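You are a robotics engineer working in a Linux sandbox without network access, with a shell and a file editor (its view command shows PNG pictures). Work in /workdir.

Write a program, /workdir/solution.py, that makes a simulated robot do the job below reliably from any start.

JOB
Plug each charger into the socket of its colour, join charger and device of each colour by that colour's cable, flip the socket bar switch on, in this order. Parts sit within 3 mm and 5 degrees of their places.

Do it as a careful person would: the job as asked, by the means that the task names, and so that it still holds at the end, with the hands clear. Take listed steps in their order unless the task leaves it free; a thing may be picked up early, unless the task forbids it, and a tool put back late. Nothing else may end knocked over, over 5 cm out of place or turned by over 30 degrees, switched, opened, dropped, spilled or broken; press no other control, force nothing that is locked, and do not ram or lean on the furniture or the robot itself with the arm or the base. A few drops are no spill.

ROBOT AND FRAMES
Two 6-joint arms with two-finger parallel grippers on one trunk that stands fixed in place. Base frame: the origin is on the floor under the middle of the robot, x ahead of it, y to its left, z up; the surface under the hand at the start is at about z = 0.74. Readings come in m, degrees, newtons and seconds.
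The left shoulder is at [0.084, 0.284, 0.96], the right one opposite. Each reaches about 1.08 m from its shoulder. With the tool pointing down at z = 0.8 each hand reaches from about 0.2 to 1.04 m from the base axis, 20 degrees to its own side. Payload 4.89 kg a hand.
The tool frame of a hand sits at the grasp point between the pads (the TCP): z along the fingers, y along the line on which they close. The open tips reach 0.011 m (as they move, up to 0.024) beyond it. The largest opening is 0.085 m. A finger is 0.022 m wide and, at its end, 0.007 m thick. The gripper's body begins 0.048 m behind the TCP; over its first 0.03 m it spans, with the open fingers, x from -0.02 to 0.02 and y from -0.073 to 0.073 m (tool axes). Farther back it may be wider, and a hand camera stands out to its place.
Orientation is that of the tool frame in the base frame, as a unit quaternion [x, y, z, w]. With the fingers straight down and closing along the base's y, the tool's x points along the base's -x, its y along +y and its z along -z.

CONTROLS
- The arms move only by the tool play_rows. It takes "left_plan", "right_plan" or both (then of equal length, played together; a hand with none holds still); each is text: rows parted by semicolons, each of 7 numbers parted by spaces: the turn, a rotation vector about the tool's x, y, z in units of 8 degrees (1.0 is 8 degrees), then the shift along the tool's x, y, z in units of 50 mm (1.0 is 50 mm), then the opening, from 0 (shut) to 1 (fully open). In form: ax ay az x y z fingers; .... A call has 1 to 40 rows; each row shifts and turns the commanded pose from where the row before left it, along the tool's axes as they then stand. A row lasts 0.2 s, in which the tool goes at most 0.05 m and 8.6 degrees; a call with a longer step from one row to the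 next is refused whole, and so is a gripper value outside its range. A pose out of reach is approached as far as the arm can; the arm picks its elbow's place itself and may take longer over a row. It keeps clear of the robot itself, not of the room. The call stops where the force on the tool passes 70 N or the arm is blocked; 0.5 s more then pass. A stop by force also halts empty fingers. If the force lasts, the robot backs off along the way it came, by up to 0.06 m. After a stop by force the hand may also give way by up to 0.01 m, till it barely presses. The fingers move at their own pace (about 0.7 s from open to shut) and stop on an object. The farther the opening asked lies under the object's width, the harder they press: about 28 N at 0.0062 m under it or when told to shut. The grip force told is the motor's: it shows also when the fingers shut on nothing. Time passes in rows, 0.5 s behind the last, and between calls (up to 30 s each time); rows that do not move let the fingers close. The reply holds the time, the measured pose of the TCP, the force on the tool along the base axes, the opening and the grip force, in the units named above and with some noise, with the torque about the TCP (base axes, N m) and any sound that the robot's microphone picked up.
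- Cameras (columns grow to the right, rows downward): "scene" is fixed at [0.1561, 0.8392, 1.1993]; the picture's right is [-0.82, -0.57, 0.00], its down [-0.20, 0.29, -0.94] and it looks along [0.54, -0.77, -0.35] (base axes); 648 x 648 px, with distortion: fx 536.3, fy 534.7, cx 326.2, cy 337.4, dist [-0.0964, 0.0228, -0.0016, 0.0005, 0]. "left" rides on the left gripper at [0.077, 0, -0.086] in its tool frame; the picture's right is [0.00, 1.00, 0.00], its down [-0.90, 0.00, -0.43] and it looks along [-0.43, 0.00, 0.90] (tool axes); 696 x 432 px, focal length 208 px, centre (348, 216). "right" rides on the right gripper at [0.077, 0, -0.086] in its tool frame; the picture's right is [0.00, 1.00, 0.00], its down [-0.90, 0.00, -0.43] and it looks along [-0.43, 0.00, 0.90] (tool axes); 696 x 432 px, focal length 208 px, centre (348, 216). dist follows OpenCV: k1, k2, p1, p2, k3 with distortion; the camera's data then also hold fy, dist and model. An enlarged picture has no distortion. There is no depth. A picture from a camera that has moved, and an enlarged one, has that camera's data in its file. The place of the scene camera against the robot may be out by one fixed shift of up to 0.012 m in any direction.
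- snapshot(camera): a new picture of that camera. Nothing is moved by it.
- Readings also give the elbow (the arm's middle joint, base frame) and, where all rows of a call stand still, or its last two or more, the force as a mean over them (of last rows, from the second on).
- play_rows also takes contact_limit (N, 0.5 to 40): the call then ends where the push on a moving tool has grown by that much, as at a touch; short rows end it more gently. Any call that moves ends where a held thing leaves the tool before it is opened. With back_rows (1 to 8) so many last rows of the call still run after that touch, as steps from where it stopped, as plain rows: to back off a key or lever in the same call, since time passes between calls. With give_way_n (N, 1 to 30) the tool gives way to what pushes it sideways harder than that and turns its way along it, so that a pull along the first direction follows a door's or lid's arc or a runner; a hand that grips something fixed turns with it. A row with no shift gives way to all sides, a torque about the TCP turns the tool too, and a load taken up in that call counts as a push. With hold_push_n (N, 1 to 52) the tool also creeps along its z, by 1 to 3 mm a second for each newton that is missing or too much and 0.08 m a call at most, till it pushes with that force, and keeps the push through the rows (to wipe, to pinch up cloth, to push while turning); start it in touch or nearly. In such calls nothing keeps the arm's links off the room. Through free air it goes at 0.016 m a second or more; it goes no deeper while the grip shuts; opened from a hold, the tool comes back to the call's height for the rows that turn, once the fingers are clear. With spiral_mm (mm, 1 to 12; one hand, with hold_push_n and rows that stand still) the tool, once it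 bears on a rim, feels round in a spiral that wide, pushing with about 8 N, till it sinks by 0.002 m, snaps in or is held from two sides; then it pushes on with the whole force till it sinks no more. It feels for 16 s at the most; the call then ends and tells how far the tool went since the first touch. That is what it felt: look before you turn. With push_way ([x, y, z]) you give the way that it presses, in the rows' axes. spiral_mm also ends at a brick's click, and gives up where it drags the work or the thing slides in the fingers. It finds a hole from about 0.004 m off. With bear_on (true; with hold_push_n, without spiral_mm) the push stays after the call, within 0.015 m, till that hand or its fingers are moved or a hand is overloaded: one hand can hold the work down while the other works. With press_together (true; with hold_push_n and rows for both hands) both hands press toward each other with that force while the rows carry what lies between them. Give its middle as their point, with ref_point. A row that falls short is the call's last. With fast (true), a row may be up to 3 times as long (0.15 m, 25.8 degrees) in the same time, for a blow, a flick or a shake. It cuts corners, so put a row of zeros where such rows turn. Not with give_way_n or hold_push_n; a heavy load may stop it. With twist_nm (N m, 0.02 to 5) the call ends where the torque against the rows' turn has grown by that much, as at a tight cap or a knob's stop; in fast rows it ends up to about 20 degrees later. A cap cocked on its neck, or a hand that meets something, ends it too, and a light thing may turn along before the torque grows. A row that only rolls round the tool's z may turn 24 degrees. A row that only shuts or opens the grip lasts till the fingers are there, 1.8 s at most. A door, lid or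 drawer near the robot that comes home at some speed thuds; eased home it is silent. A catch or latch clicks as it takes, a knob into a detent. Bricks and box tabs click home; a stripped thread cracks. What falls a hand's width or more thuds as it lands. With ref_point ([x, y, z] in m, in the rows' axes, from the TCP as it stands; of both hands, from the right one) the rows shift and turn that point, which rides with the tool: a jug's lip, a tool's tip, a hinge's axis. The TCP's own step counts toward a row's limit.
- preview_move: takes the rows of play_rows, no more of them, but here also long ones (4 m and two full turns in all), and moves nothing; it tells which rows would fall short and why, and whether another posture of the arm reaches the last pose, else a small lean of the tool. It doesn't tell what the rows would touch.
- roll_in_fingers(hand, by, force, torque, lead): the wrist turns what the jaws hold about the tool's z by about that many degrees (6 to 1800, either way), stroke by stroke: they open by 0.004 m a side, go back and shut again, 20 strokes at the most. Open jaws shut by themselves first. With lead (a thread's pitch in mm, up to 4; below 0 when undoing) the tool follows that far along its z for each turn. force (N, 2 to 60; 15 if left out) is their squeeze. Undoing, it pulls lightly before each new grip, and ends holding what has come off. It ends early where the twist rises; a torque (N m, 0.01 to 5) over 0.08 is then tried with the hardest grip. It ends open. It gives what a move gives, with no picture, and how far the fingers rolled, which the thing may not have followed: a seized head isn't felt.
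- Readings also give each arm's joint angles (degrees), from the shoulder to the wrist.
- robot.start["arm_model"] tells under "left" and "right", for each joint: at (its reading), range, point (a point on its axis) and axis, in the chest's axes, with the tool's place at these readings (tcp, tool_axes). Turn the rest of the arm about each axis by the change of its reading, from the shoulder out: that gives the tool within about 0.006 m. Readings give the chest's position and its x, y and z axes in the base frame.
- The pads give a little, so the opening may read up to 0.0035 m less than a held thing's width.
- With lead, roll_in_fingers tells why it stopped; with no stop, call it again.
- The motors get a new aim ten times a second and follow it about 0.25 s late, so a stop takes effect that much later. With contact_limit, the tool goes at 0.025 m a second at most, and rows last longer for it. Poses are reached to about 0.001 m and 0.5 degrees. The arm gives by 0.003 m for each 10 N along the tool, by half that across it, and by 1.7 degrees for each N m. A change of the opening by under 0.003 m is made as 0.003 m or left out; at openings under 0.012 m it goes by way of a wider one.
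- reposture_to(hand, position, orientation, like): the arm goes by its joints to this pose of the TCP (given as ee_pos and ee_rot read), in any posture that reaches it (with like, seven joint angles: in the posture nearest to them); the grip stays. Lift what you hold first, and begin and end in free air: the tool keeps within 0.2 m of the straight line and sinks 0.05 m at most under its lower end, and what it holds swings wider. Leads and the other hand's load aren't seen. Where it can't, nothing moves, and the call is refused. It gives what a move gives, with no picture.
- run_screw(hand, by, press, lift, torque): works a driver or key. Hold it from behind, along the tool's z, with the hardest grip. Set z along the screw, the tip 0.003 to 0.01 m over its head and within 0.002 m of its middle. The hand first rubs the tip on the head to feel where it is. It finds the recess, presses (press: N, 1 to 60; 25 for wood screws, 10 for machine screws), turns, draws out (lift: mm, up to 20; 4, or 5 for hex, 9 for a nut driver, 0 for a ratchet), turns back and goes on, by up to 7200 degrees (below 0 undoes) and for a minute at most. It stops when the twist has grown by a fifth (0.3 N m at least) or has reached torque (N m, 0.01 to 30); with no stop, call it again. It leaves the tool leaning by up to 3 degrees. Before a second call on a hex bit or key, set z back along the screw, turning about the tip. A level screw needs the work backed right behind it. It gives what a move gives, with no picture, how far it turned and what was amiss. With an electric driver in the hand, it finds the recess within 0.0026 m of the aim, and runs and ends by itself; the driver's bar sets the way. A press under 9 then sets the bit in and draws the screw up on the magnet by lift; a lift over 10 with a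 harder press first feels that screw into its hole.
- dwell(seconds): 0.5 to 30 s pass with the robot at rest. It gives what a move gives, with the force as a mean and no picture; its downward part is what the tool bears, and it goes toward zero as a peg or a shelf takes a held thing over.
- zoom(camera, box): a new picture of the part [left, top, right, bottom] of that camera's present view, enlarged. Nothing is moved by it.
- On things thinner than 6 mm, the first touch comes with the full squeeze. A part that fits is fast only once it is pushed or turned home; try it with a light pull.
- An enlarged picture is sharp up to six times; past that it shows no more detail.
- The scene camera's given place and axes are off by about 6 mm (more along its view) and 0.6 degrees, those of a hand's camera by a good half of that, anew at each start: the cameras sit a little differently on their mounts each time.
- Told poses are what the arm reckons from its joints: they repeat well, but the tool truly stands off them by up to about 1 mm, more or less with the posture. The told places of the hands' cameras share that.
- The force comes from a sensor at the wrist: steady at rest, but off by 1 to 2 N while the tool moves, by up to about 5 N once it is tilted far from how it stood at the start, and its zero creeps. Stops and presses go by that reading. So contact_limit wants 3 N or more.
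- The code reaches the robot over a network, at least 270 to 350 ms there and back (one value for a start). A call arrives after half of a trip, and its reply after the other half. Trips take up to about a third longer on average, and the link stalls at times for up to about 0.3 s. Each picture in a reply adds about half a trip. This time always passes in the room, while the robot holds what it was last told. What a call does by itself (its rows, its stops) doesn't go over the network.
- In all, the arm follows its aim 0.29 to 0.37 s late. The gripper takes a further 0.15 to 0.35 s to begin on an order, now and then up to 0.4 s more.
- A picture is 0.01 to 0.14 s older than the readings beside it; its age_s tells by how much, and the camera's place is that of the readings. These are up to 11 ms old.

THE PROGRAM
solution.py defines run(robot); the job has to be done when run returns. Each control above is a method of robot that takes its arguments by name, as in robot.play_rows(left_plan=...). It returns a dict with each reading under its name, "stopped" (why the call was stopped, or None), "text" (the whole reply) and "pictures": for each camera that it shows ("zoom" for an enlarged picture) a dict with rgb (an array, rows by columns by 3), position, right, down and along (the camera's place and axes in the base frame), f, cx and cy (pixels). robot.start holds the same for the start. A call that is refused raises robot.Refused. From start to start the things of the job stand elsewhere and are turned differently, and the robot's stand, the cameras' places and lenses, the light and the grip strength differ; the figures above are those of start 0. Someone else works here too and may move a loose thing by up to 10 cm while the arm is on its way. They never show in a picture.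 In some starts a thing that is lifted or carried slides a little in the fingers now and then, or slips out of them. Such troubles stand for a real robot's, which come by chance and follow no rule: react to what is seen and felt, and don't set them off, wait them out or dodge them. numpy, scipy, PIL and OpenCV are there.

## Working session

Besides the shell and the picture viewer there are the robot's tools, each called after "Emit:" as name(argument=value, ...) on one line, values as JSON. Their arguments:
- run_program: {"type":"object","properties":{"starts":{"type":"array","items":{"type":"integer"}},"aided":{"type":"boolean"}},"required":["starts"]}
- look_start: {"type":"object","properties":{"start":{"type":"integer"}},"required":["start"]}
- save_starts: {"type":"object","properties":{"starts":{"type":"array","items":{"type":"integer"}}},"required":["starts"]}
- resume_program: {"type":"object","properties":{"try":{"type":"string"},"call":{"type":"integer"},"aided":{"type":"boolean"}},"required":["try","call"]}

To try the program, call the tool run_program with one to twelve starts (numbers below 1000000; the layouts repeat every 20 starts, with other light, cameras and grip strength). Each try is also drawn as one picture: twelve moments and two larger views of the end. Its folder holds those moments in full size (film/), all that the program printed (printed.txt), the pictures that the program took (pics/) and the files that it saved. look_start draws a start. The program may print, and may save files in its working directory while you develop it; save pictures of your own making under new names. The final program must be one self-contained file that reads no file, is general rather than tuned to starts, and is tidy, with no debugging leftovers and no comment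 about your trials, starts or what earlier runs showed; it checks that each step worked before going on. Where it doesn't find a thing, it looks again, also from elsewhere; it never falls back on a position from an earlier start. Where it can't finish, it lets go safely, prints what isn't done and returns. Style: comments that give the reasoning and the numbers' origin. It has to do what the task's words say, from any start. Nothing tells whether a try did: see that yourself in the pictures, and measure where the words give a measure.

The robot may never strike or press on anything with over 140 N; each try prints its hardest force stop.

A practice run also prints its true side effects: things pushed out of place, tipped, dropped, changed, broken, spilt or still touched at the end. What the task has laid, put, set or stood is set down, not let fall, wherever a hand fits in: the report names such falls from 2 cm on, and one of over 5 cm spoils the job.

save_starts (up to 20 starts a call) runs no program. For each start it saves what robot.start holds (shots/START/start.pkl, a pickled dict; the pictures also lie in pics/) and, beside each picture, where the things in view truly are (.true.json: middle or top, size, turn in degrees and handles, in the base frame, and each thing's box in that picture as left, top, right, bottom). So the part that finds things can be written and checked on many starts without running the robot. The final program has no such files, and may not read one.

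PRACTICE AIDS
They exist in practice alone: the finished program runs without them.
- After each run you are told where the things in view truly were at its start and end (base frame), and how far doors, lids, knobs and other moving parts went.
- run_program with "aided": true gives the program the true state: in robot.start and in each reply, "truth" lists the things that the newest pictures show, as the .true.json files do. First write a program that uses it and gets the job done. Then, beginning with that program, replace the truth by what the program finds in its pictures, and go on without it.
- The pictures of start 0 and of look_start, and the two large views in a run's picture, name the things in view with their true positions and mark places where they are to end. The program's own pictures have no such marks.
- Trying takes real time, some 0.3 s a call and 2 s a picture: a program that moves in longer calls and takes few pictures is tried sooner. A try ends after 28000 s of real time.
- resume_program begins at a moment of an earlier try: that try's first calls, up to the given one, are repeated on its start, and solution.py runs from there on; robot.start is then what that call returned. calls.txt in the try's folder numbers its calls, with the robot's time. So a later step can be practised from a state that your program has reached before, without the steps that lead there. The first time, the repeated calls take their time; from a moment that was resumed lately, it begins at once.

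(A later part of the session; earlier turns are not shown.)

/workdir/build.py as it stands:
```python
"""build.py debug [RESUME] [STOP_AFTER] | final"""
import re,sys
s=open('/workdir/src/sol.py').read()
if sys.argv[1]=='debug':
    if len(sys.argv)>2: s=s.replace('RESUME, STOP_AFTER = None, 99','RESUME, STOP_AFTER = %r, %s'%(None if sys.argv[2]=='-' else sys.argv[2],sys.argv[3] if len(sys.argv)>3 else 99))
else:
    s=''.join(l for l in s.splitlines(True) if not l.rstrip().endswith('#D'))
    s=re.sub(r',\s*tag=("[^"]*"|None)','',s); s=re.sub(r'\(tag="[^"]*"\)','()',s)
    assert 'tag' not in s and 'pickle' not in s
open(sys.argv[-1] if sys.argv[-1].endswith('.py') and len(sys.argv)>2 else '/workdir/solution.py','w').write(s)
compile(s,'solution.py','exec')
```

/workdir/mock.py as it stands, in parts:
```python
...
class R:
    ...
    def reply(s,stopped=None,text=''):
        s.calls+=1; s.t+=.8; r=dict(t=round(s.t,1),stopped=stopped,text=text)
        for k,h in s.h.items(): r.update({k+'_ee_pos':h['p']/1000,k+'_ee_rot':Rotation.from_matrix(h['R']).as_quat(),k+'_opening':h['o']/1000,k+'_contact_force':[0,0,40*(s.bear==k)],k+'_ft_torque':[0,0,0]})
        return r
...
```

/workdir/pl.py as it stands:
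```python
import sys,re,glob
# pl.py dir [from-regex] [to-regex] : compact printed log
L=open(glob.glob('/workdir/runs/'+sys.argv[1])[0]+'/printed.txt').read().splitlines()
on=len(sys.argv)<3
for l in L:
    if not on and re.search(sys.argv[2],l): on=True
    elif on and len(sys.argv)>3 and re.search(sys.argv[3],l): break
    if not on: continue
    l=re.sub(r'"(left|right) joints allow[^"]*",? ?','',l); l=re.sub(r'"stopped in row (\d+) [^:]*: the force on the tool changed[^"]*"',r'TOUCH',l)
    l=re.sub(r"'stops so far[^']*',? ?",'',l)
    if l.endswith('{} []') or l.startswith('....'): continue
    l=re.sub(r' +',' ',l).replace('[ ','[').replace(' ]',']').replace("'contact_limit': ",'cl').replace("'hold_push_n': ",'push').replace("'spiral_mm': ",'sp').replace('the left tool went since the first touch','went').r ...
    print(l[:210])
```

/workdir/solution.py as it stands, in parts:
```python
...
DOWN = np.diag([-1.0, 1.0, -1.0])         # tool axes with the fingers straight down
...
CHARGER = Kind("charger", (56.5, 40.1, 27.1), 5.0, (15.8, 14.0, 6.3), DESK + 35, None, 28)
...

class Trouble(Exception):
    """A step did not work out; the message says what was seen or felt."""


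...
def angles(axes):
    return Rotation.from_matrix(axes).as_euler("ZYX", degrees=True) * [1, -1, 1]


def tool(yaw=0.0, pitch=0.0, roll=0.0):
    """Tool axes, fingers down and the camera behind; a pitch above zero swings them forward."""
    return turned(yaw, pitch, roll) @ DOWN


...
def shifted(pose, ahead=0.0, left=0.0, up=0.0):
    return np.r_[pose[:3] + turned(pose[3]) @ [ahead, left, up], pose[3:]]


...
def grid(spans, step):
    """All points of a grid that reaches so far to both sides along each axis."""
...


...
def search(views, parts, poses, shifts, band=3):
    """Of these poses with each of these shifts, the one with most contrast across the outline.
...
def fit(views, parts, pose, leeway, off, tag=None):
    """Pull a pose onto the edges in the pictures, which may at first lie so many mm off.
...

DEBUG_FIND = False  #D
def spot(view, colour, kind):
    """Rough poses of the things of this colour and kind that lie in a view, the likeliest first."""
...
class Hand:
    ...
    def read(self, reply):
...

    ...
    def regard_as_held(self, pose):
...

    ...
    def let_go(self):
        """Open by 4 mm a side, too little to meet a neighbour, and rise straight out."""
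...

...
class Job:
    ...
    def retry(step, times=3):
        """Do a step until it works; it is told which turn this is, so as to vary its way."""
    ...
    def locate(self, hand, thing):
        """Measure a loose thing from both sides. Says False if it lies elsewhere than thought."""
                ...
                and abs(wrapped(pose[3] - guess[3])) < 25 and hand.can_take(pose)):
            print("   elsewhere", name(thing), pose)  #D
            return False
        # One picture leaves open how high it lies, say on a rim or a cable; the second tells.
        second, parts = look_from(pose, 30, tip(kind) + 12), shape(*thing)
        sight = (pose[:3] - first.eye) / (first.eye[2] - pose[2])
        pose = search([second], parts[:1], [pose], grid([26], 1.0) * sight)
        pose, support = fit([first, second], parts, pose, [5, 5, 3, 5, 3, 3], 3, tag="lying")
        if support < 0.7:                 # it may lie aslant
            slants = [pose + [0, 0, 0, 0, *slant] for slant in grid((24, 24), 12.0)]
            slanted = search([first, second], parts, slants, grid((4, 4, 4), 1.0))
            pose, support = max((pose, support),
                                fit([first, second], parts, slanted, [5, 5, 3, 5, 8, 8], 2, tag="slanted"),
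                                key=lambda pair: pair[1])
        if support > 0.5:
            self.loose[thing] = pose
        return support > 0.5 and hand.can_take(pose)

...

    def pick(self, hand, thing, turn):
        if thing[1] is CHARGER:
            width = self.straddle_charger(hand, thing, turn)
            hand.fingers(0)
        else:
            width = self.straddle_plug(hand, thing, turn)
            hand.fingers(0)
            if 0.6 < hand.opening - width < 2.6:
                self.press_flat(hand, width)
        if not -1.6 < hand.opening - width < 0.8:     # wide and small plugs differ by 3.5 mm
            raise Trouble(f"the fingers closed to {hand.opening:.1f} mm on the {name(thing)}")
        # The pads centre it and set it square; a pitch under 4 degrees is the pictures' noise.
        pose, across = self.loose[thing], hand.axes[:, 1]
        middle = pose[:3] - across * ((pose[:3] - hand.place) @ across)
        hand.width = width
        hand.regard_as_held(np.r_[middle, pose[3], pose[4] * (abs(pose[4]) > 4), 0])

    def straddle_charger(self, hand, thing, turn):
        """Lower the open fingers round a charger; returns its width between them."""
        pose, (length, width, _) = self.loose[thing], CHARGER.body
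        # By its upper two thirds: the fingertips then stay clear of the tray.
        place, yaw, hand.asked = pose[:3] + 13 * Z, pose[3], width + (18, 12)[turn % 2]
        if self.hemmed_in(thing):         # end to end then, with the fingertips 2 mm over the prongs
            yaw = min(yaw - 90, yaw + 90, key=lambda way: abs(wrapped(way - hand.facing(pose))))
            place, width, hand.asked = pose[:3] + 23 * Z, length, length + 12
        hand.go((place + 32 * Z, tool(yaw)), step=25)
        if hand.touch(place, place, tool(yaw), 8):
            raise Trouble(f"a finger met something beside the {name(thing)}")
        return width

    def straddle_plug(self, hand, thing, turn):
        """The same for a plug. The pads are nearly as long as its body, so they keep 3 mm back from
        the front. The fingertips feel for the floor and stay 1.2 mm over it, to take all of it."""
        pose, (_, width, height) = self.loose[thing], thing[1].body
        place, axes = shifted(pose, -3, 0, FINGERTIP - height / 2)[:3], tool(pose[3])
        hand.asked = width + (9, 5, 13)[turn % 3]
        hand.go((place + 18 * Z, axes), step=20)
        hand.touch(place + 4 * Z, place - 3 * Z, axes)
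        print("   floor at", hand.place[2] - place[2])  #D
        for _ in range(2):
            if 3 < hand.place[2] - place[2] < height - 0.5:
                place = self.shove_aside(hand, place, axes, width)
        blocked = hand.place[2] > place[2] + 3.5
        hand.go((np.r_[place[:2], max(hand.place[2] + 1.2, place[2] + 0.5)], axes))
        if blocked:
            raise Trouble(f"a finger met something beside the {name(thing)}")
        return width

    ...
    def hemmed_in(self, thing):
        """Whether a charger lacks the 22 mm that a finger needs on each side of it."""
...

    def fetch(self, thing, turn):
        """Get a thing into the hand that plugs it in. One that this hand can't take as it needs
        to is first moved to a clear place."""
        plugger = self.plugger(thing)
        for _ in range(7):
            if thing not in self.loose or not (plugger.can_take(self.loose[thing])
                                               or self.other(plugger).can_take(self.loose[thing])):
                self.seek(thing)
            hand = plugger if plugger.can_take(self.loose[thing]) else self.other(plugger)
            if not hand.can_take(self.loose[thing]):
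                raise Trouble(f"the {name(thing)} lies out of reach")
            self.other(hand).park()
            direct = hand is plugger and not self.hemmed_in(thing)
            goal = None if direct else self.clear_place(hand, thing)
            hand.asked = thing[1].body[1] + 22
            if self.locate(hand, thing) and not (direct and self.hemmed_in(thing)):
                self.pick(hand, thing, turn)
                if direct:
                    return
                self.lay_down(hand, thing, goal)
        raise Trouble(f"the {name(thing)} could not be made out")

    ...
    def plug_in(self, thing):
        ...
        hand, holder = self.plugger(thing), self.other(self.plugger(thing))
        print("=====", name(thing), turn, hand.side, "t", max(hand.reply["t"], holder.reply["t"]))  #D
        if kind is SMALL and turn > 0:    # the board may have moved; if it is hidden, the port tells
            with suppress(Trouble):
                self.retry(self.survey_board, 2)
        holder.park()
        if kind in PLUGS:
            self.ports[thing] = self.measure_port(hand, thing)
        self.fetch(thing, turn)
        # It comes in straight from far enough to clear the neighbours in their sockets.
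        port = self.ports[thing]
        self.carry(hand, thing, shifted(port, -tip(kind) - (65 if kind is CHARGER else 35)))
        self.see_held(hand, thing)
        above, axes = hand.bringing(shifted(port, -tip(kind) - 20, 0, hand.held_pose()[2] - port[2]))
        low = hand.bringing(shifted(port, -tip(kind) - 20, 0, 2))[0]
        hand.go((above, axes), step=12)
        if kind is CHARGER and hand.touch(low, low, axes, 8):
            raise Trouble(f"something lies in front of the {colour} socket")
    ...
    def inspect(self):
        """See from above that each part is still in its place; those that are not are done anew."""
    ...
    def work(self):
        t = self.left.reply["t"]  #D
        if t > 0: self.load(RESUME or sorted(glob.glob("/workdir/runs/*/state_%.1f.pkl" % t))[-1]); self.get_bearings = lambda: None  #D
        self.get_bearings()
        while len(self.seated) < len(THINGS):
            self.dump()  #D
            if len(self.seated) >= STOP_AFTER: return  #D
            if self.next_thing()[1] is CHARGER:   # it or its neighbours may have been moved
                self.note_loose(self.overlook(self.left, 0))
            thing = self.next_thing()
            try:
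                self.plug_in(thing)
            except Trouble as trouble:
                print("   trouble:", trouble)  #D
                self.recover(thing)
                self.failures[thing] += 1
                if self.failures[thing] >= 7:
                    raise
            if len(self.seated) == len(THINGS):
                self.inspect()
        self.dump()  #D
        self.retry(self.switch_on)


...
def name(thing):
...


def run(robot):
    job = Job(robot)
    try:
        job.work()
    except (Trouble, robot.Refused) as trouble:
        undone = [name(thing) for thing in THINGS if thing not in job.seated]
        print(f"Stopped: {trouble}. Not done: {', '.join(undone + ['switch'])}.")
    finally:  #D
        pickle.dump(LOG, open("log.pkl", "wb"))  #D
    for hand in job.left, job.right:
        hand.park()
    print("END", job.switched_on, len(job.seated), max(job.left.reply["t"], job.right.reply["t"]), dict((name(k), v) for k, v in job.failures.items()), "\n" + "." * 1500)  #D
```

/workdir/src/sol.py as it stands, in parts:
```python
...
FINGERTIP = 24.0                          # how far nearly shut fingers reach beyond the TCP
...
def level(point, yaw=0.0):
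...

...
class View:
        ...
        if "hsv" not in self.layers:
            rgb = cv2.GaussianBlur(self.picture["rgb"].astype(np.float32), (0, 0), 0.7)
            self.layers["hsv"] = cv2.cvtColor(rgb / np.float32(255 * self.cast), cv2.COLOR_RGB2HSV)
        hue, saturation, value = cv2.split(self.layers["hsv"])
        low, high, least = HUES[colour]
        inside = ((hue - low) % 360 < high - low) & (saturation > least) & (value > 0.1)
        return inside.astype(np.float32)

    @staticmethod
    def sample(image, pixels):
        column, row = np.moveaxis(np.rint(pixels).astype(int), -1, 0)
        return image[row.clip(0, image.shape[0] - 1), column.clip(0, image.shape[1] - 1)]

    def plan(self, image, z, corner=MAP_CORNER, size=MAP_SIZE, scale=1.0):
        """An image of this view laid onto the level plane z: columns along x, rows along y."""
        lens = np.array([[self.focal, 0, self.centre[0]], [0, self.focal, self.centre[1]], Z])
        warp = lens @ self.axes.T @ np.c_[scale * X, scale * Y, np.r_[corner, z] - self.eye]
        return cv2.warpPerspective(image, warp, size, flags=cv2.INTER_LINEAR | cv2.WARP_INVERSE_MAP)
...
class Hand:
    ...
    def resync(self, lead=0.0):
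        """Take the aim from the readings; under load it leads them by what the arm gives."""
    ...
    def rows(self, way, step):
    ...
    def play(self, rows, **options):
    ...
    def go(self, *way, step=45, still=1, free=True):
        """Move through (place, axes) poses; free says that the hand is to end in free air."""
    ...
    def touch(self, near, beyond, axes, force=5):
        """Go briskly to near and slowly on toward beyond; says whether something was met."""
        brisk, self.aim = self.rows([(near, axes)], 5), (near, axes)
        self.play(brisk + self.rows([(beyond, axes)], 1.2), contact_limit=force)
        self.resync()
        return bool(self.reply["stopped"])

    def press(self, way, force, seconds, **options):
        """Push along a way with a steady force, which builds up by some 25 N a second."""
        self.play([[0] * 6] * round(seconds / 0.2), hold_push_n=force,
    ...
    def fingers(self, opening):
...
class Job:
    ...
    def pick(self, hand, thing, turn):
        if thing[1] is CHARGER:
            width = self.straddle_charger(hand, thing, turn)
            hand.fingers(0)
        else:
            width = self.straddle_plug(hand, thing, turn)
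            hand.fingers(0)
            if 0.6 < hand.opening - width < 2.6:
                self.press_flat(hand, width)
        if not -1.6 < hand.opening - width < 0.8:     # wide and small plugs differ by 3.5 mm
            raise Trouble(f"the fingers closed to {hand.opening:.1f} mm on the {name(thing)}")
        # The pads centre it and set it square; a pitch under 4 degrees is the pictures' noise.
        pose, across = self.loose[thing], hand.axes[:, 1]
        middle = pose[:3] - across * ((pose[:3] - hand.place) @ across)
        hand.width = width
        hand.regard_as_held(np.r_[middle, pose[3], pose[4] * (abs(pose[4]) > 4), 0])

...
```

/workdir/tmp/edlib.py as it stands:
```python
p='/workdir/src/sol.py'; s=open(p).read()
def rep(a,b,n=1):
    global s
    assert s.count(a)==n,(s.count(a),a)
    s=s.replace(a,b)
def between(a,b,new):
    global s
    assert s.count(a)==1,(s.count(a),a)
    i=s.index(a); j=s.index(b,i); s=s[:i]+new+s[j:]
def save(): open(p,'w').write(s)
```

View /workdir/v/a.png

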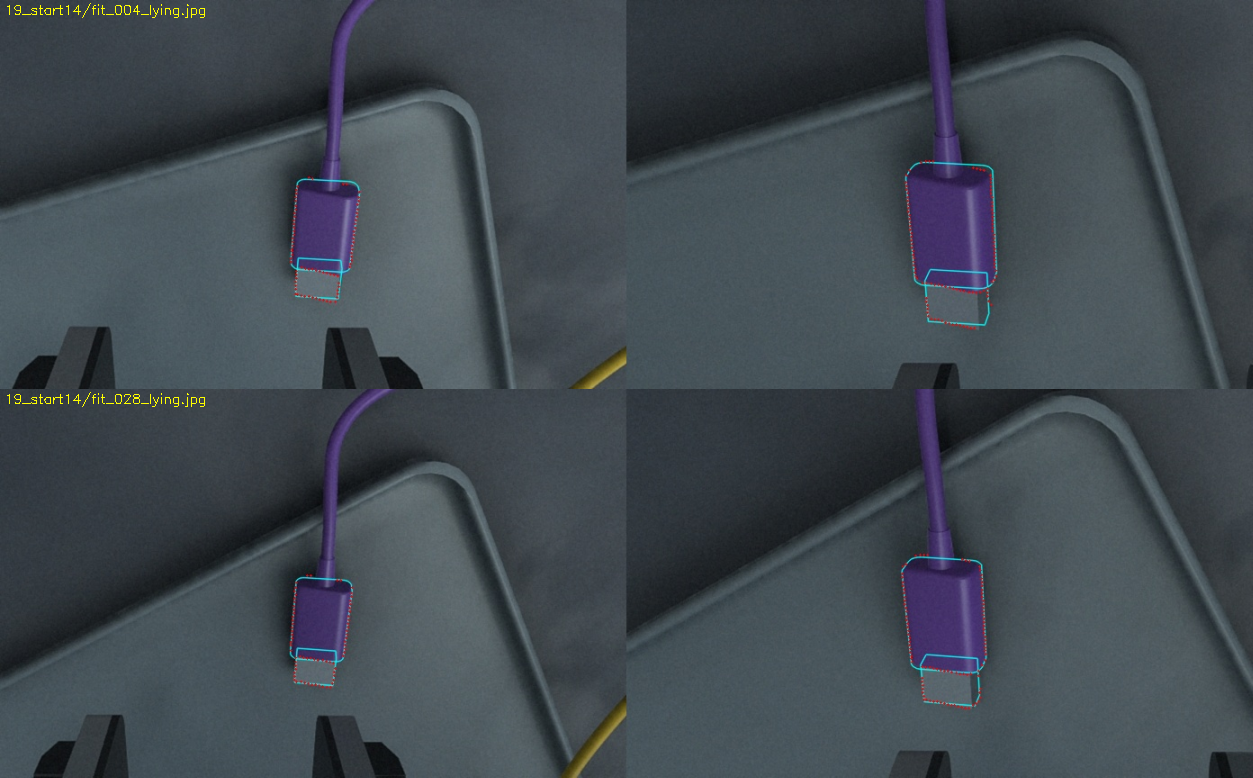

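```bash
cd /workdir && cat > tmp/ed34.py <<'E'
from edlib import *
rep('''        self.play(brisk + self.rows([(beyond, axes)], 1.2), contact_limit=force)
        self.resync()
        return bool(self.reply["stopped"])
''','''        self.play(brisk + self.rows([(beyond, axes)], 1.2), contact_limit=force)
        self.aim = beyond, axes
        if self.reply["stopped"]:
            self.resync()
        return bool(self.reply["stopped"])
''')
between('''    @staticmethod
    def press_flat''','''    @staticmethod
    def shove_aside''','''    def press_flat(self, hand, thing):
        """A plug that its twisted cable holds aslant is caught by two opposite edges, and seems
        wider. Taken as high as its raised side and pressed onto the floor, it turns flat."""
        print("   aslant", hand.opening, hand.place)  #D
        (place, axes), (_, width, height) = hand.aim, thing[1].body
        hand.fingers(width + 6)
        hand.touch(place, place - 8 * Z, axes)
        hand.go((hand.place + width / 3 * Z, axes))
        hand.fingers(0)
        hand.press(-Z, 16, 2.0)
        hand.go((hand.place + 2 * Z, axes), free=False)
        self.loose[thing] = level(self.loose[thing], self.loose[thing][3])
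        self.loose[thing][2] = hand.place[2] - FINGERTIP + height / 2
        print("   flat", hand.opening, hand.place)  #D

''')
rep('self.press_flat(hand, width)','self.press_flat(hand, thing)')
save()
E
cd tmp && python3 ed34.py && cd .. && sed -i 's/find_clearings *= *lambda \(\w*\):/find_clearings=lambda \1,r:/' mock.py && python3 mock.py 100 -50 2>&1 | grep -E "^(END|Stopped|Trace|   rest)" | cut -c1-200 | tail -6; python3 build.py debug /workdir/runs/016_start14/state_1011.4.pkl 12
```

```text
   rest [947.1 -52.8 793.7]
   rest [936.1 -41.2 793.7]
   rest [ 943.9 -107.8  792.2]
   rest [ 883.9 -235.8  792.2]
END True 12 646.0 {} 
```

Emit:
resume_program(try="016_start14", call=428)

```text
start 14: the program ran to its end; ended at 1308 s after 152 calls; force stops 0; side effects: none; picture: runs/020_start14/film.png
truly, at the start (base frame, m): red charger middle [0.776, 0.351, 0.775], turned 171.0 degrees; green charger middle [0.764, 0.272, 0.775], turned 171.0 degrees; yellow charger middle [0.682, 0.366, 0.775], turned 171.0 degrees; purple charger middle [0.67, 0.286, 0.775], turned 171.0 degrees; red cable middle [0.734, -0.02, 0.746]; red wide plug middle [0.714, 0.144, 0.748], turned 91.0 degrees; red small plug middle [0.754, 0.143, 0.748], turned 88.0 degrees; green cable middle [0.65, -0.02, 0.746]; green wide plug middle [0.63, 0.144, 0.748], turned 91.0 degrees; green small plug middle [0.67, 0.143, 0.748], turned 87.0 degrees; yellow cable middle [0.734, -0.39, 0.746]; yellow wide plug middle [0.714, -0.226, 0.748], turned 91.0 degrees; yellow small plug middle [0.754, -0.227, 0.748], turned 89.0 degrees; purple cable middle [0.65, -0.39, 0.746]; purple wide plug middle [0.63, -0.226, 0.748], turned 91.0 degrees; purple small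 plug middle [0.67, -0.227, 0.748], turned 89.0 degrees
truly, at the end (base frame, m): red charger middle [0.894, 0.412, 0.781], turned -10.0 degrees; green charger middle [0.894, 0.26, 0.781], turned -2.0 degrees; yellow charger middle [0.895, 0.184, 0.781], turned -18.0 degrees; purple charger middle [0.894, 0.336, 0.781], turned -2.0 degrees; red cable middle [0.69, 0.251, 0.763]; red wide plug middle [0.848, 0.413, 0.779], turned -11.0 degrees; red small plug middle [0.788, 0.055, 0.775], turned -25.0 degrees; green cable middle [0.706, 0.074, 0.759]; green wide plug middle [0.848, 0.261, 0.779], turned -4.0 degrees; green small plug middle [0.788, -0.134, 0.775], turned 1.0 degrees; yellow cable middle [0.701, -0.016, 0.763]; yellow wide plug middle [0.848, 0.184, 0.78], turned -38.0 degrees; yellow small plug middle [0.798, -0.229, 0.782], turned 28.0 degrees; purple cable middle [0.688, 0.142, 0.764]; purple wide plug middle [0.848, 0.336, 0.779], turned 1.0 degrees; purple small plug middle [0.792, -0.04, 0.785], turned 4.0 degrees
 -0.2] F [-25.3   1.3   5. ] o 16.0 {'hold_push_n': 28} ['heard: snap']
   tip p [13.6  0.3 -0.5] 25 True [-0.1 -1.1 -0.1]
   missed left [ 350.  340. 1010.] [-0.9 -1.  -3.9]
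   inspect red small plug 1.00
   inspect purple small plug 1.00
   inspect green small plug 1.00
   inspect yellow small plug 1.00
   inspect red charger 0.93
   inspect green charger 0.92
   inspect yellow charger 1.00
   inspect purple charger 0.87
   inspect green wide plug 1.00
   inspect red wide plug 1.00
   inspect yellow wide plug 1.00
   inspect purple wide plug 1.00
   fit 31 rocker [938.2 297.4 820.5  -0.1   3.9   0. ] 0.98
   l t 1297.3 [953.4 298.4 848.2] [-0.2 20.   0.3] F [ 0.8 -1.4  1.5] o 0.0 {'contact_limit': 10} ['heard: click', "stopped in row 18 (left hand): the force on the tool changed by as much as was asked; the commanded pose now lies on the row's line, as far along as the tool got"]
   fit 33 rocker [938.5 297.5 820.4   0.   -7.7   0. ] 0.98
END True 12 1307.3 {'purple wide plug': 5} 
............................................................................................................................................................................................................................................................................................................................................................................................................................................................................................................................................................................................................................................................................................................................................................................................................................................................................................................................................................................................................................................................................................................................................................................................................................................................................................................................................................................................................................................................................................................................................................
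```

```bash
cd /workdir; python3 tab.py '020_*' | cut -c1-300;  python3 pl.py 020_start14 | grep -v "port\|missed" | cut -c1-170 | head -60
```

```text
##### 020_start14
pw0 1011| L#4(750 -17.9 -5.6 -0.2;.71) fl-2.6 <: the fingers closed to 17.6 mm on the purple wi>
pw1 1052| L#8(749.1 -21.1 -5.7 8.7;.79) fl-1.3 <: the fingers closed to 17.6 mm on the purple wi>
pw2 1090| L#12(749.2 -22.6 -5.4 5.2;.73) fl-1.9 <: the fingers closed to 17.6 mm on the purple wi>
pw3 1128| L#16(749.2 -25 -5.7 6.8;.81) fl-1.7 <: the fingers closed to 17.2 mm on the purple wi>
pw4 1166| L#20(749.3 -27.4 -5.5 6.2;.80) fl-1.5 <: the fingers closed to 17.2 mm on the purple wi>
pw5 1205| L#24(749.7 -28.9 -4.9 14.5;.97) fl-2.5 H#25(-2.2 -0.8 0 -3.6;.70) H#26(0.3 -0.1 0 -4.4;.62) t-3 H#27(0.2 -0.1 0 5.5;.75) t2.3 l3.9 p13.6/25S
===== purple wide plug 0 left t 1011.4
 fit 4 lying [632.5 -230.9 750. -17.9 -5.6 -0.2] 0.71
 l t 1033.8 [629. -230.8 766.9] [-18.1 -0.1 0.1] F [-0.2 -0.1 1.6] o 24.8 {cl5} []
 floor at -2.5899688500797993
 aslant 18.0 [629.1 -230.7 769.9]
 l t 1040.9 [629. -231. 767.1] [-18.1 -0.1 0.1] F [-0.1 -0.5 1.1] o 21.6 {cl5} [TOUCH]
 l t 1046.9 [629.6 -231.2 767.2] [-17.9 0.4 -0.1] F [-0.7 0 15.4] o 17.6 {push16} []
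 flat 17.6 [629.7 -231.3 767.2]
 trouble: the fingers closed to 17.6 mm on the purple wide plug
===== purple wide plug 1 left t 1052.0
 fit 8 lying [632.3 -234.8 749.1 -21.1 -5.7 8.7] 0.79
 l t 1071.8 [629.6 -234. 767.3] [-20.7 0 0.] F [-0.8 0.7 4.6] o 21.6 {cl5} []
 floor at -1.2700234286953673
 aslant 18.0 [629.3 -234. 768.1]
 l t 1078.8 [629.5 -234.1 766.9] [-20.7 -0.1 0.1] F [-0.1 -0.2 1.2] o 22.4 {cl5} [TOUCH]
 l t 1084.8 [629.9 -234.2 767.1] [-21.3 0.1 0.] F [-2.1 1.7 15.9] o 17.6 {push16} []
 flat 17.6 [630. -234.1 767.2]
 trouble: the fingers closed to 17.6 mm on the purple wide plug
===== purple wide plug 2 left t 1090.2
 fit 12 lying [632.2 -236.8 749.2 -22.6 -5.4 5.2] 0.73
 l t 1109.5 [629.8 -235.7 766.8] [-22.8 -0.1 -0.] F [-0.2 -0.5 3.3] o 28.8 {cl5} []
 floor at -1.8667872787125361
 aslant 18.0 [629.7 -235.8 768.8]
 l t 1116.9 [629.6 -236.2 767.] [-22.8 -0.1 -0.] F [-0.4 0.1 1.2] o 22.4 {cl5} [TOUCH]
 l t 1122.8 [630.2 -235.6 767.3] [-22.3 0.1 0.] F [-1.1 3.3 16.3] o 17.6 {push16} []
 flat 17.6 [629.2 -235.9 767.5]
 trouble: the fingers closed to 17.6 mm on the purple wide plug
===== purple wide plug 3 left t 1128.3
 fit 16 lying [632.3 -239. 749.2 -25. -5.7 6.8] 0.81
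 l t 1147.7 [630.1 -238. 767.] [-25. 0.2 0.] F [0. -0.6 3.] o 24.8 {cl5} []
 floor at -1.7350994303891412
 aslant 18.0 [629.9 -237.9 768.9]
 l t 1155.0 [630.1 -238. 767.1] [-25. 0.1 0.] F [0.3 -0.2 1.2] o 22.4 {cl5} [TOUCH]
 l t 1160.9 [630.8 -237.9 767.2] [-24.8 0 0.] F [0. 2.8 16.3] o 17.2 {push16} []
 flat 17.2 [629.9 -237.9 767.4]
 trouble: the fingers closed to 17.2 mm on the purple wide plug
===== purple wide plug 4 left t 1166.8
 fit 20 lying [633.1 -241.2 749.3 -27.4 -5.5 6.2] 0.80
 l t 1186.0 [630.7 -239.8 767.3] [-27.5 0 -0.1] F [-0.3 -0.4 3.1] o 21.2 {cl5} []
 floor at -1.5386577489117599
 aslant 17.6 [630.5 -239.6 769.2]
 l t 1193.4 [630.3 -239.8 767.2] [-27.7 0 0.4] F [-0.1 -0.6 1.2] o 22.4 {cl5} [TOUCH]
 l t 1199.5 [631. -239.1 767.2] [-27. 0 0.] F [-1.8 4.7 16.] o 17.2 {push16} []
 flat 17.2 [630.1 -240. 767.3]
 trouble: the fingers closed to 17.2 mm on the purple wide plug
===== purple wide plug 5 left t 1205.8
 fit 24 lying [632.8 -242.7 749.7 -28.9 -4.9 14.5] 0.97
 l t 1225.0 [629.9 -241.4 766.7] [-28.8 -0.3 0.1] F [-0.1 -0.1 1.7] o 29.6 {cl5} []
 floor at -2.492271804638108
 aslant 18.0 [629.6 -241.3 770.2]
 l t 1231.9 [629.6 -241.5 767.1] [-28.8 -0.3 0.1] F [-0.2 -0.4 1.] o 22.4 {cl5} [TOUCH]
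 l t 1237.8 [629.8 -241.2 767.4] [-28.7 0.3 -0.1] F [-4. 3.2 15.7] o 16.0 {push16} []
 flat 16.0 [629.9 -241.2 767.5]
 carry [632.7 -242.8 798.4 335.1] 790.5
 believed [800.9 334.8 784.7 -0.1 0 -0.1]
 fit 25 held [798.7 334. 784.7 -0.9 -3.6 -0.1] 0.70
 held [-2.2 -0.8 0 -0.9 -3.6 0.] 0.70
 believed [823.5 335.3 777.7 0.1 0.1 0.]
 fit 26 held [823.8 335.2 777.7 0.4 -4.4 0.] 0.62
 held [0.3 -0.1 0 0.3 -4.4 0.] 0.62
```

```bash
cd /workdir && cat > tmp/ed35.py <<'E'
from edlib import *
between('''    def press_flat(self, hand, thing):''','''    @staticmethod
    def shove_aside''','''    def wipe_flat(self, hand, thing):
        """A plug that its twisted cable holds aslant is caught by two opposite edges, and seems
        wider. Taken as high as its raised side, and wiped along the floor toward that side as it
        is lowered, it turns flat between the pads."""
        print("   aslant", hand.opening, hand.place)  #D
        (place, axes), pose, (_, width, height) = hand.aim, self.loose[thing], thing[1].body
        hand.fingers(width + 6)
        hand.touch(place, place - 8 * Z, axes)
        floor, aside = hand.place, np.copysign(9, pose[5]) * axes[:, 1]
        hand.go((floor + width / 3 * Z, axes))
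        hand.fingers(0)
        hand.go((floor + aside - 1.5 * Z, axes), (floor + aside + 1.2 * Z, axes), step=1.5, still=4)
        self.loose[thing] = level(np.r_[pose[:2], floor[2] - FINGERTIP + height / 2], pose[3])
        print("   flat", hand.opening, hand.place, hand.force)  #D

''')
rep('self.press_flat(hand, thing)','self.wipe_flat(hand, thing)')
between('''        if support < 0.7:                 # it may lie aslant''','''        if support > 0.5:
            self.loose[thing] = pose''','''        if support < 0.85:                # it may lie aslant
            slants = [pose + [0, 0, 0, 0, *slant] for slant in grid((24, 24), 12.0)]
            slanted = search([first, second], parts, slants, grid((4, 4, 4), 1.0))
            slanted = fit([first, second], parts, slanted, [5, 5, 3, 5, 8, 8], 2, tag="slanted")
            pose, support = slanted if slanted[1] > support + 0.05 else (pose, support)
''')
save()
E
cd tmp && python3 ed35.py && cd .. && python3 build.py debug /workdir/runs/016_start14/state_1011.4.pkl 12 && python3 - <<'E'
s=open('/workdir/solution.py').read()
s=s.replace('''        self.fetch(thing, turn)
''','''        for k in range(3):
            try: self.fetch(thing, k)
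            except Trouble as t: print("   trouble:",t)
            hand.let_go()
        raise robot_stop
''').replace('class Trouble(','robot_stop=SystemError()\nclass Trouble(').replace('except (Trouble, robot.Refused)','except (Trouble, SystemError, robot.Refused)')
open('/workdir/solution.py','w').write(s)
E
```

```text
(no output)
```

Emit:
resume_program(try="016_start14", call=428)

```text
start 14: the program ran to its end; ended at 1111 s after 50 calls; force stops 0; side effects: none; picture: runs/021_start14/film.png
truly, at the start (base frame, m): red charger middle [0.776, 0.351, 0.775], turned 171.0 degrees; green charger middle [0.764, 0.272, 0.775], turned 171.0 degrees; yellow charger middle [0.682, 0.366, 0.775], turned 171.0 degrees; purple charger middle [0.67, 0.286, 0.775], turned 171.0 degrees; red cable middle [0.734, -0.02, 0.746]; red wide plug middle [0.714, 0.144, 0.748], turned 91.0 degrees; red small plug middle [0.754, 0.143, 0.748], turned 88.0 degrees; green cable middle [0.65, -0.02, 0.746]; green wide plug middle [0.63, 0.144, 0.748], turned 91.0 degrees; green small plug middle [0.67, 0.143, 0.748], turned 87.0 degrees; yellow cable middle [0.734, -0.39, 0.746]; yellow wide plug middle [0.714, -0.226, 0.748], turned 91.0 degrees; yellow small plug middle [0.754, -0.227, 0.748], turned 89.0 degrees; purple cable middle [0.65, -0.39, 0.746]; purple wide plug middle [0.63, -0.226, 0.748], turned 91.0 degrees; purple small plug middle [0.67, -0.227, 0.748], turned 89.0 degrees
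truly, at the end (base frame, m): red charger middle [0.894, 0.412, 0.781], turned -10.0 degrees; green charger middle [0.894, 0.26, 0.781], turned -2.0 degrees; yellow charger middle [0.895, 0.184, 0.781], turned -18.0 degrees; purple charger middle [0.891, 0.336, 0.781], turned -25.0 degrees; red cable middle [0.69, 0.251, 0.762]; red wide plug middle [0.848, 0.413, 0.779], turned -11.0 degrees; red small plug middle [0.788, 0.055, 0.775], turned -10.0 degrees; green cable middle [0.706, 0.074, 0.759]; green wide plug middle [0.848, 0.261, 0.779], turned -4.0 degrees; yellow cable middle [0.7, -0.016, 0.764]; yellow wide plug middle [0.848, 0.184, 0.78], turned -38.0 degrees; purple cable middle [0.618, -0.082, 0.756]; purple wide plug middle [0.643, -0.214, 0.752], turned 82.0 degrees; purple small plug middle [0.792, -0.041, 0.785], turned 4.0 degrees; socket bar switch middle [0.939, 0.298, 0.821], turned to -6.0 degrees (shut -6.0, open 6.0); second cable tray middle [0.696, -0.354, 0.746], turned -91.0 degrees
truly, parts that move: socket bar switch turns from -6 (shut) to 6 (open) degrees: -6 at the start, -6 to -6 on the way, -6 at the end
8]
   trouble: the fingers closed to 18.0 mm on the purple wide plug
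   missed left [ 635.9 -215.8  860. ] [ 0.   0.3 -2.7]
   fit 8 lying [ 639.8 -218.9  749.5  -17.2   -4.6    5.6] 0.55
   fit 8 slanted [ 638.9 -218.7  750.3  -16.8   -3.9   25.9] 0.82
   l t 1087.7 [ 636.5 -218.4  767.1] [-16.9   0.2  -0.4] F [ 0.1 -0.6  1. ] o 28.8 {'contact_limit': 5} []
   floor at -2.698337810584917
   aslant 18.4 [ 636.5 -218.6  770.3]
   l t 1095.0 [ 636.3 -218.6  767.1] [-16.9  -0.2  -0.1] F [-0.4 -0.1  1.1] o 22.0 {'contact_limit': 5} ["stopped in row 8 (left hand): the force on the tool changed by as much as was asked; the commanded pose now lies on the row's line, as far along as the tool got"]
   missed left [ 638.9 -210.   768.3] [-0.3 -0.9  3.2]
   flat 18.4 [ 638.6 -210.9  771.5] [-0.1 -2.1  7.9]
   trouble: the fingers closed to 18.4 mm on the purple wide plug
   missed left [ 638.4 -210.7  860. ] [ 1.2  0.4 -3.5]
Stopped: . Not done: purple wide plug, switch.
END False 11 1110.7 {} 
..............................................................................................................................................................................................................................................................................................................................................................................................................................................................................................................................................................................................................................................................................................................................................................................................................................................................................................................................................................................................................................................................................................................................................................................................................................................................................................................................................................................................................................................................................................................................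..............................
```

```bash
cd /workdir; python3 pl.py 021_start14 | grep -v "port\|missed" | cut -c1-170 | head -40
```

```text
===== purple wide plug 0 left t 1011.4
 fit 4 lying [631.8 -230.6 750.2 -17.9 -4.5 19.] 0.86
 l t 1032.1 [628.1 -230. 767.] [-17.8 -0.1 0.3] F [-0.6 -0.2 1.5] o 25.6 {cl5} []
 floor at -2.7163358051911928
 aslant 18.0 [628.1 -229.9 770.2]
 l t 1039.4 [628.1 -229.9 767.2] [-17.8 -0.2 -0.1] F [-0.5 -0.2 1.6] o 21.6 {cl5} [TOUCH]
 flat 18.0 [631.9 -221.7 771.5] [-1.1 -1.8 6.8]
 trouble: the fingers closed to 18.0 mm on the purple wide plug
 fit 6 lying [636.2 -224.1 749.2 -17.8 -5.3 6.9] 0.60
 fit 6 slanted [635.6 -224. 749.9 -17.3 -4. 24.5] 0.93
 l t 1059.4 [632.9 -223.1 767.1] [-17.2 -0.1 -0.] F [-0.1 0.1 2.7] o 20.8 {cl5} []
 floor at -2.3358551927458393
 aslant 18.0 [632.9 -223.3 770.2]
 l t 1067.3 [632.8 -223.2 767.1] [-17.2 -0.1 0.1] F [-0.3 -0.3 1.2] o 21.6 {cl5} [TOUCH]
 flat 18.0 [635.9 -215.8 771.7] [-0.4 -2.7 5.8]
 trouble: the fingers closed to 18.0 mm on the purple wide plug
 fit 8 lying [639.8 -218.9 749.5 -17.2 -4.6 5.6] 0.55
 fit 8 slanted [638.9 -218.7 750.3 -16.8 -3.9 25.9] 0.82
 l t 1087.7 [636.5 -218.4 767.1] [-16.9 0.2 -0.4] F [0.1 -0.6 1.] o 28.8 {cl5} []
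 floor at -2.698337810584917
 aslant 18.4 [636.5 -218.6 770.3]
 l t 1095.0 [636.3 -218.6 767.1] [-16.9 -0.2 -0.1] F [-0.4 -0.1 1.1] o 22.0 {cl5} [TOUCH]
 flat 18.4 [638.6 -210.9 771.5] [-0.1 -2.1 7.9]
 trouble: the fingers closed to 18.4 mm on the purple wide plug
Stopped: . Not done: purple wide plug, switch.
END False 11 1110.7 {} 
```

```bash
cd /workdir && cat > tmp/ed36.py <<'E'
from edlib import *
between('''    def pick(self, hand, thing, turn):''','''    def straddle_charger''','''    def pick(self, hand, thing, turn, squarely):
        """Grip a thing. Unless it has to sit squarely, a plug may be caught by two opposite edges,
        and then seems up to 2.4 mm wider; wide and small plugs differ by 3.5 mm."""
        pose = self.loose[thing]
        # Slants of a few degrees are the pictures' noise, and the pads set them square.
        pose = np.r_[pose[:4], pose[4:] * (abs(pose[4:]) > [4, 9])]
        if thing[1] is CHARGER:
            width = self.straddle_charger(hand, thing, turn)
        else:
            width = self.straddle_plug(hand, thing, turn, pose[5] * squarely)
        hand.fingers(0)
        print("   closed", hand.opening, hand.place, angles(hand.axes @ DOWN))  #D
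        if not -1.6 < hand.opening - width < (1.0 if squarely else 2.6):
            raise Trouble(f"the fingers closed to {hand.opening:.1f} mm on the {name(thing)}")
        across = hand.axes[:, 1]          # the pads centre it along this line
        pose[:3] -= across * ((pose[:3] - hand.place) @ across)
        hand.width = width
        hand.regard_as_held(pose)

''')
between('''    def straddle_plug(self''','''    @staticmethod
    def shove_aside''','''    def straddle_plug(self, hand, thing, turn, roll):
        """The same for a plug, rolled with it where its twisted cable holds it aslant.

        The pads are nearly as long as its body, so they keep 3 mm back from the front. The
        fingertips feel for the floor and stay just over it, to take as much of it as they can."""
        pose, (_, width, height) = self.loose[thing], thing[1].body
        axes, play = tool(pose[3], 0, roll), 5 if roll else (9, 5, 13)[turn % 3]
        up, hand.asked = -axes[:, 2], width + play
        # Rolled, the outer edge of the lower fingertip, which is 7 mm thick, meets the floor early.
        early = (play / 2 + 7) * np.tan(np.radians(abs(roll)))
        place = shifted(pose, -3)[:3] + (FINGERTIP - height / 2 + early) * up
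        hand.go((place + 18 * up, axes), step=20)
        hand.touch(place + 4 * up, place - 3 * up, axes)
        print("   floor at", hand.place[2] - place[2])  #D
        for _ in range(2):
            if 3 < hand.place[2] - place[2] < height - 0.5 and not roll:
                place = self.shove_aside(hand, place, axes, width)
        short = (hand.place - place) @ up
        hand.go((place + (max(short + 0.3, -2) if roll else max(short + 1.2, 0.5)) * up, axes))
        if short > 3.5:
            raise Trouble(f"a finger met something beside the {name(thing)}")
        return width

''')
rep('''            direct = hand is plugger and not self.hemmed_in(thing)
''','''            direct = hand is plugger and not self.awkward(thing)
''')
rep('''            if self.locate(hand, thing) and not (direct and self.hemmed_in(thing)):
                self.pick(hand, thing, turn)
''','''            if self.locate(hand, thing) and not (direct and self.awkward(thing)):
                self.pick(hand, thing, turn, direct)
''')
rep('''    def fetch(self, thing, turn):''','''    def awkward(self, thing):
        return self.hemmed_in(thing) or abs(self.loose[thing][5]) > STEEP

    def fetch(self, thing, turn):''')
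rep('DEBUG_FIND = False  #D','DEBUG_FIND = False  #D\nSTEEP = 30  #D')
save()
E
cd tmp && python3 ed36.py && cd .. && python3 build.py debug /workdir/runs/016_start14/state_1011.4.pkl 12 && python3 - <<'E'
s=open('/workdir/solution.py').read()
s=s.replace('''        self.fetch(thing, turn)
''','''        global STEEP
        for k in range(3):
            STEEP=(30,30,9)[k]
            try: self.fetch(thing, k)
            except Trouble as t: print("   trouble:",t)
            if k<2: hand.let_go()
''')
s=s.replace('if self.failures[thing] >= 7','if self.failures[thing] >= 1').replace('self.retry(self.switch_on)','pass').replace('self.inspect()','pass')
open('/workdir/solution.py','w').write(s)
E
```

```text
(no output)
```

Emit:
resume_program(try="016_start14", call=428)

```text
start 14: the program crashed; ended at 1150 s after 74 calls; force stops 0; side effects: none; picture: runs/022_start14/film.png
truly, at the start (base frame, m): red charger middle [0.776, 0.351, 0.775], turned 171.0 degrees; green charger middle [0.764, 0.272, 0.775], turned 171.0 degrees; yellow charger middle [0.682, 0.366, 0.775], turned 171.0 degrees; purple charger middle [0.67, 0.286, 0.775], turned 171.0 degrees; red cable middle [0.734, -0.02, 0.746]; red wide plug middle [0.714, 0.144, 0.748], turned 91.0 degrees; red small plug middle [0.754, 0.143, 0.748], turned 88.0 degrees; green cable middle [0.65, -0.02, 0.746]; green wide plug middle [0.63, 0.144, 0.748], turned 91.0 degrees; green small plug middle [0.67, 0.143, 0.748], turned 87.0 degrees; yellow cable middle [0.734, -0.39, 0.746]; yellow wide plug middle [0.714, -0.226, 0.748], turned 91.0 degrees; yellow small plug middle [0.754, -0.227, 0.748], turned 89.0 degrees; purple cable middle [0.65, -0.39, 0.746]; purple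 wide plug middle [0.63, -0.226, 0.748], turned 91.0 degrees; purple small plug middle [0.67, -0.227, 0.748], turned 89.0 degrees
truly, at the end (base frame, m): red charger middle [0.894, 0.412, 0.781], turned -10.0 degrees; green charger middle [0.894, 0.26, 0.781], turned -2.0 degrees; yellow charger middle [0.895, 0.184, 0.781], turned -18.0 degrees; purple charger middle [0.891, 0.336, 0.781], turned -25.0 degrees; red cable middle [0.69, 0.251, 0.762]; red wide plug middle [0.848, 0.413, 0.779], turned -11.0 degrees; red small plug middle [0.788, 0.055, 0.775], turned -17.0 degrees; green cable middle [0.706, 0.074, 0.759]; green wide plug middle [0.848, 0.261, 0.779], turned -4.0 degrees; green small plug middle [0.788, -0.134, 0.775], turned 10.0 degrees; yellow cable middle [0.7, -0.017, 0.765]; yellow wide plug middle [0.848, 0.184, 0.78], turned -38.0 degrees; yellow small plug middle [0.798, -0.229, 0.782], turned 35.0 degrees; purple cable middle [0.587, -0.137, 0.753]; purple wide plug middle [0.486, -0.323, 0.746], turned 24.0 degrees; purple small plug middle [0.792, -0.041, 0.785], turned 10.0 degrees
roached as far as the arm can: row 1 (row 1: the arm would meet the other arm; short by 0.024 m and 7.0 degrees)']
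   missed left [ 456.4 -333.4  837.4] [-58.6  62.1 177.6]
   l t 1142.2 [ 397.9 -271.3 1015. ] [-15.6   7.7  -0.6] F [26.5 -1.  -4.7] o 38.0 {} ['left hand out of reach, approached as far as the arm can: row 1 (row 1: the arm would meet the other arm; short by 0.028 m and 7.0 degrees)']
   missed left [ 508.2 -307.3  838.6] [-110.3   36.   176.4]
   fit 21 lying [ 475.1 -316.6  757.8  -65.5   -0.5   15.5] 0.76
   fit 21 slanted [ 480.1 -318.8  748.3  -66.7    1.4   18.3] 0.97
   l t 1144.9 [ 397.3 -271.8 1016. ] [-15.5   7.8  -0.7] F [27.2 -1.8 -2.9] o 28.4 {} ['left hand out of reach, approached as far as the arm can: row 1 (row 1: the arm would meet the other arm; short by 0.019 m and 4.0 degrees)']
   missed left [ 478.9 -316.   785.8] [-81.6  44.2 230.2]
   l t 1146.1 [ 397.5 -272.  1016. ] [-15.6   7.9  -0.8] F [26.5 -1.3 -2.5] o 28.4 {'contact_limit': 5} ['left hand out of reach, approached as far as the arm can: row 1 (row 1: the arm would meet the other arm; short by 0.004 m and 1.0 degrees)']
   l t 1147.6 [ 399.4 -272.6 1014. ] [-15.9   7.6  -1.1] F [ 0.7 -0.7  0.3] o 28.8 {'contact_limit': 5} ["stopped in row 3 (left hand): the force on the tool changed by as much as was asked (hand on the other arm); the commanded pose now lies on the row's line, as far along a"]
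   floor at 246.21272957695646
   trouble: a finger met something beside the purple wide plug
Traceback (most recent call last):
  File "solution.py", line 1359, in run
    job.work()
    ~~~~~~~~^^
  File "solution.py", line 1336, in work
    self.plug_in(thing)
    ~~~~~~~~~~~~^^^^^^^
  File "solution.py", line 1208, in plug_in
    self.carry(hand, thing, shifted(port, -tip(kind) - (65 if kind is CHARGER else 35)))
    ~~~~~~~~~~^^^^^^^^^^^^^^^^^^^^^^^^^^^^^^^^^^^^^^^^^^^^^^^^^^^^^^^^^^^^^^^^^^^^^^^^^^
  File "solution.py", line 1037, in carry
    start, kind = hand.held_pose(), thing[1]
                  ~~~~~~~~~~~~~~^^
  File "solution.py", line 716, in held_pose
    return np.r_[self.place + self.axes @ self.grip[1], angles(self.axes @ self.grip[0])]
                                          ~~~~~~~~~^^^
TypeError: 'NoneType' object is not subscriptable
```

```bash
cd /workdir; python3 pl.py 022_start14 | grep -v "port\|missed" | cut -c1-170 | head -60
```

```text
===== purple wide plug 0 left t 1011.4
 fit 4 lying [632.8 -231. 749. -17.8 -5.5 1.] 0.72
 fit 4 slanted [632. -230.9 749.5 -17.5 -3.8 22.8] 0.94
 l t 1033.4 [627.3 -239. 771.3] [-17.7 -0.2 22.6] F [0.3 -0.8 1.3] o 20.4 {cl5} [TOUCH]
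 floor at 0.11836628276057581
 closed 16.0 [626.1 -238.4 771.7] [-17.2 -0.1 23.1]
 l t 1039.4 [625.9 -237.9 792.7] [-17.2 0.1 23.] F [0.3 -0.2 0.6] o 24.0 {} ['left hand out of reach, approached as far as the arm can: row 1 (row 1: joint 3 at its end (
 fit 6 lying [631.7 -234.9 749. -21.5 -5.6 8.4] 0.80
 fit 6 slanted [631.2 -234.8 749.6 -21.1 -4. 21.4] 0.94
 l t 1049.7 [625.4 -241.6 771.2] [-21.1 0.1 21.1] F [0.6 -0.7 1.6] o 21.2 {cl5} [TOUCH]
 floor at -0.010316550012589687
 closed 16.0 [625.4 -241.8 771.2] [-21.2 -0.1 21.8]
 fit 9 lying [630.5 -237.8 749.3 -22.7 -5.1 2.3] 0.72
 fit 9 slanted [629.9 -237.6 749.7 -22.3 -3.9 23.5] 0.93
 l t 1071.5 [627. -236.7 766.8] [-22.3 -0.1 0.1] F [-0.3 -0.3 2.] o 28.8 {cl5} []
 floor at -2.3996789202278705
 closed 18.0 [626.8 -236.4 769.7] [-22.3 -0.2 0.2]
 carry [629.9 -237.6 551. -270.] 790.5
 l t 1082.8 [542.3 -268.8 766.9] [63.1 -0.4 -23.1] F [-0.2 -0.7 1.5] o 18.0 {cl5} [TOUCH]
 elsewhere purple wide plug [560.4 -280.5 746.1 -8.8 0 0.]
 fit 12 lying [560.5 -281. 743.7 -8.9 -0.6 7.] 0.76
 fit 12 slanted [560.3 -281. 743.9 -8.7 0.3 17.8] 0.91
 fit 15 lying [560.6 -281.2 743.5 -8.9 -0.6 7.] 0.78
 fit 15 slanted [560.3 -281.1 743.8 -8.7 0.4 17.9] 0.93
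 l t 1109.9 [557.6 -281.1 762.9] [-8.8 0 0.] F [0. -0.3 1.4] o 28.8 {cl5} [TOUCH]
 floor at -0.4098064408301525
 closed 18.0 [557.7 -281.1 763.8] [-8.3 0 0.]
 carry [560.3 -281.5 490. -310.] 790.5
 l t 1120.7 [482.8 -309.8 766.3] [60.8 0 -17.9] F [0.2 -0.3 1.4] o 17.6 {cl5} [TOUCH]
 elsewhere purple wide plug [484.7 -320.5 745.1 -66. 0 0.]
 fit 18 lying [483.8 -321.2 745.4 -65.9 -0.2 12.5] 0.96
 l t 1137.2 [398. -269.6 1007.9] [-15.3 7.3 0.9] F [24.3 4.1 -9.7] o 82.4 {} ['left hand out of reach, approached as far as the arm can: row 9 (row 9: the arm would meet 
 l t 1139.8 [397.8 -271.3 1015.] [-15.6 7.7 -0.6] F [26.6 -1. -4.7] o 38.0 {} ['left hand out of reach, approached as far as the arm can: row 1 (row 1: the arm would meet
 l t 1142.2 [397.9 -271.3 1015.] [-15.6 7.7 -0.6] F [26.5 -1. -4.7] o 38.0 {} ['left hand out of reach, approached as far as the arm can: row 1 (row 1: the arm would meet
 fit 21 lying [475.1 -316.6 757.8 -65.5 -0.5 15.5] 0.76
 fit 21 slanted [480.1 -318.8 748.3 -66.7 1.4 18.3] 0.97
 l t 1144.9 [397.3 -271.8 1016.] [-15.5 7.8 -0.7] F [27.2 -1.8 -2.9] o 28.4 {} ['left hand out of reach, approached as far as the arm can: row 1 (row 1: the arm would mee
 l t 1146.1 [397.5 -272. 1016.] [-15.6 7.9 -0.8] F [26.5 -1.3 -2.5] o 28.4 {cl5} ['left hand out of reach, approached as far as the arm can: row 1 (row 1: the arm would m
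 l t 1147.6 [399.4 -272.6 1014.] [-15.9 7.6 -1.1] F [0.7 -0.7 0.3] o 28.8 {cl5} [TOUCH]
 floor at 246.21272957695646
 trouble: a finger met something beside the purple wide plug
Traceback (most recent call last):
 File "solution.py", line 1359, in run
 job.work()
 ~~~~~~~~^^
 File "solution.py", line 1336, in work
 self.plug_in(thing)
 ~~~~~~~~~~~~^^^^^^^
 File "solution.py", line 1208, in plug_in
 File "solution.py", line 1037, in carry
 start, kind = hand.held_pose(), thing[1]
 ~~~~~~~~~~~~~~^^
 File "solution.py", line 716, in held_pose
 return np.r_[self.place + self.axes @ self.grip[1], angles(self.axes @ self.grip[0])]
 ~~~~~~~~~^^^
```

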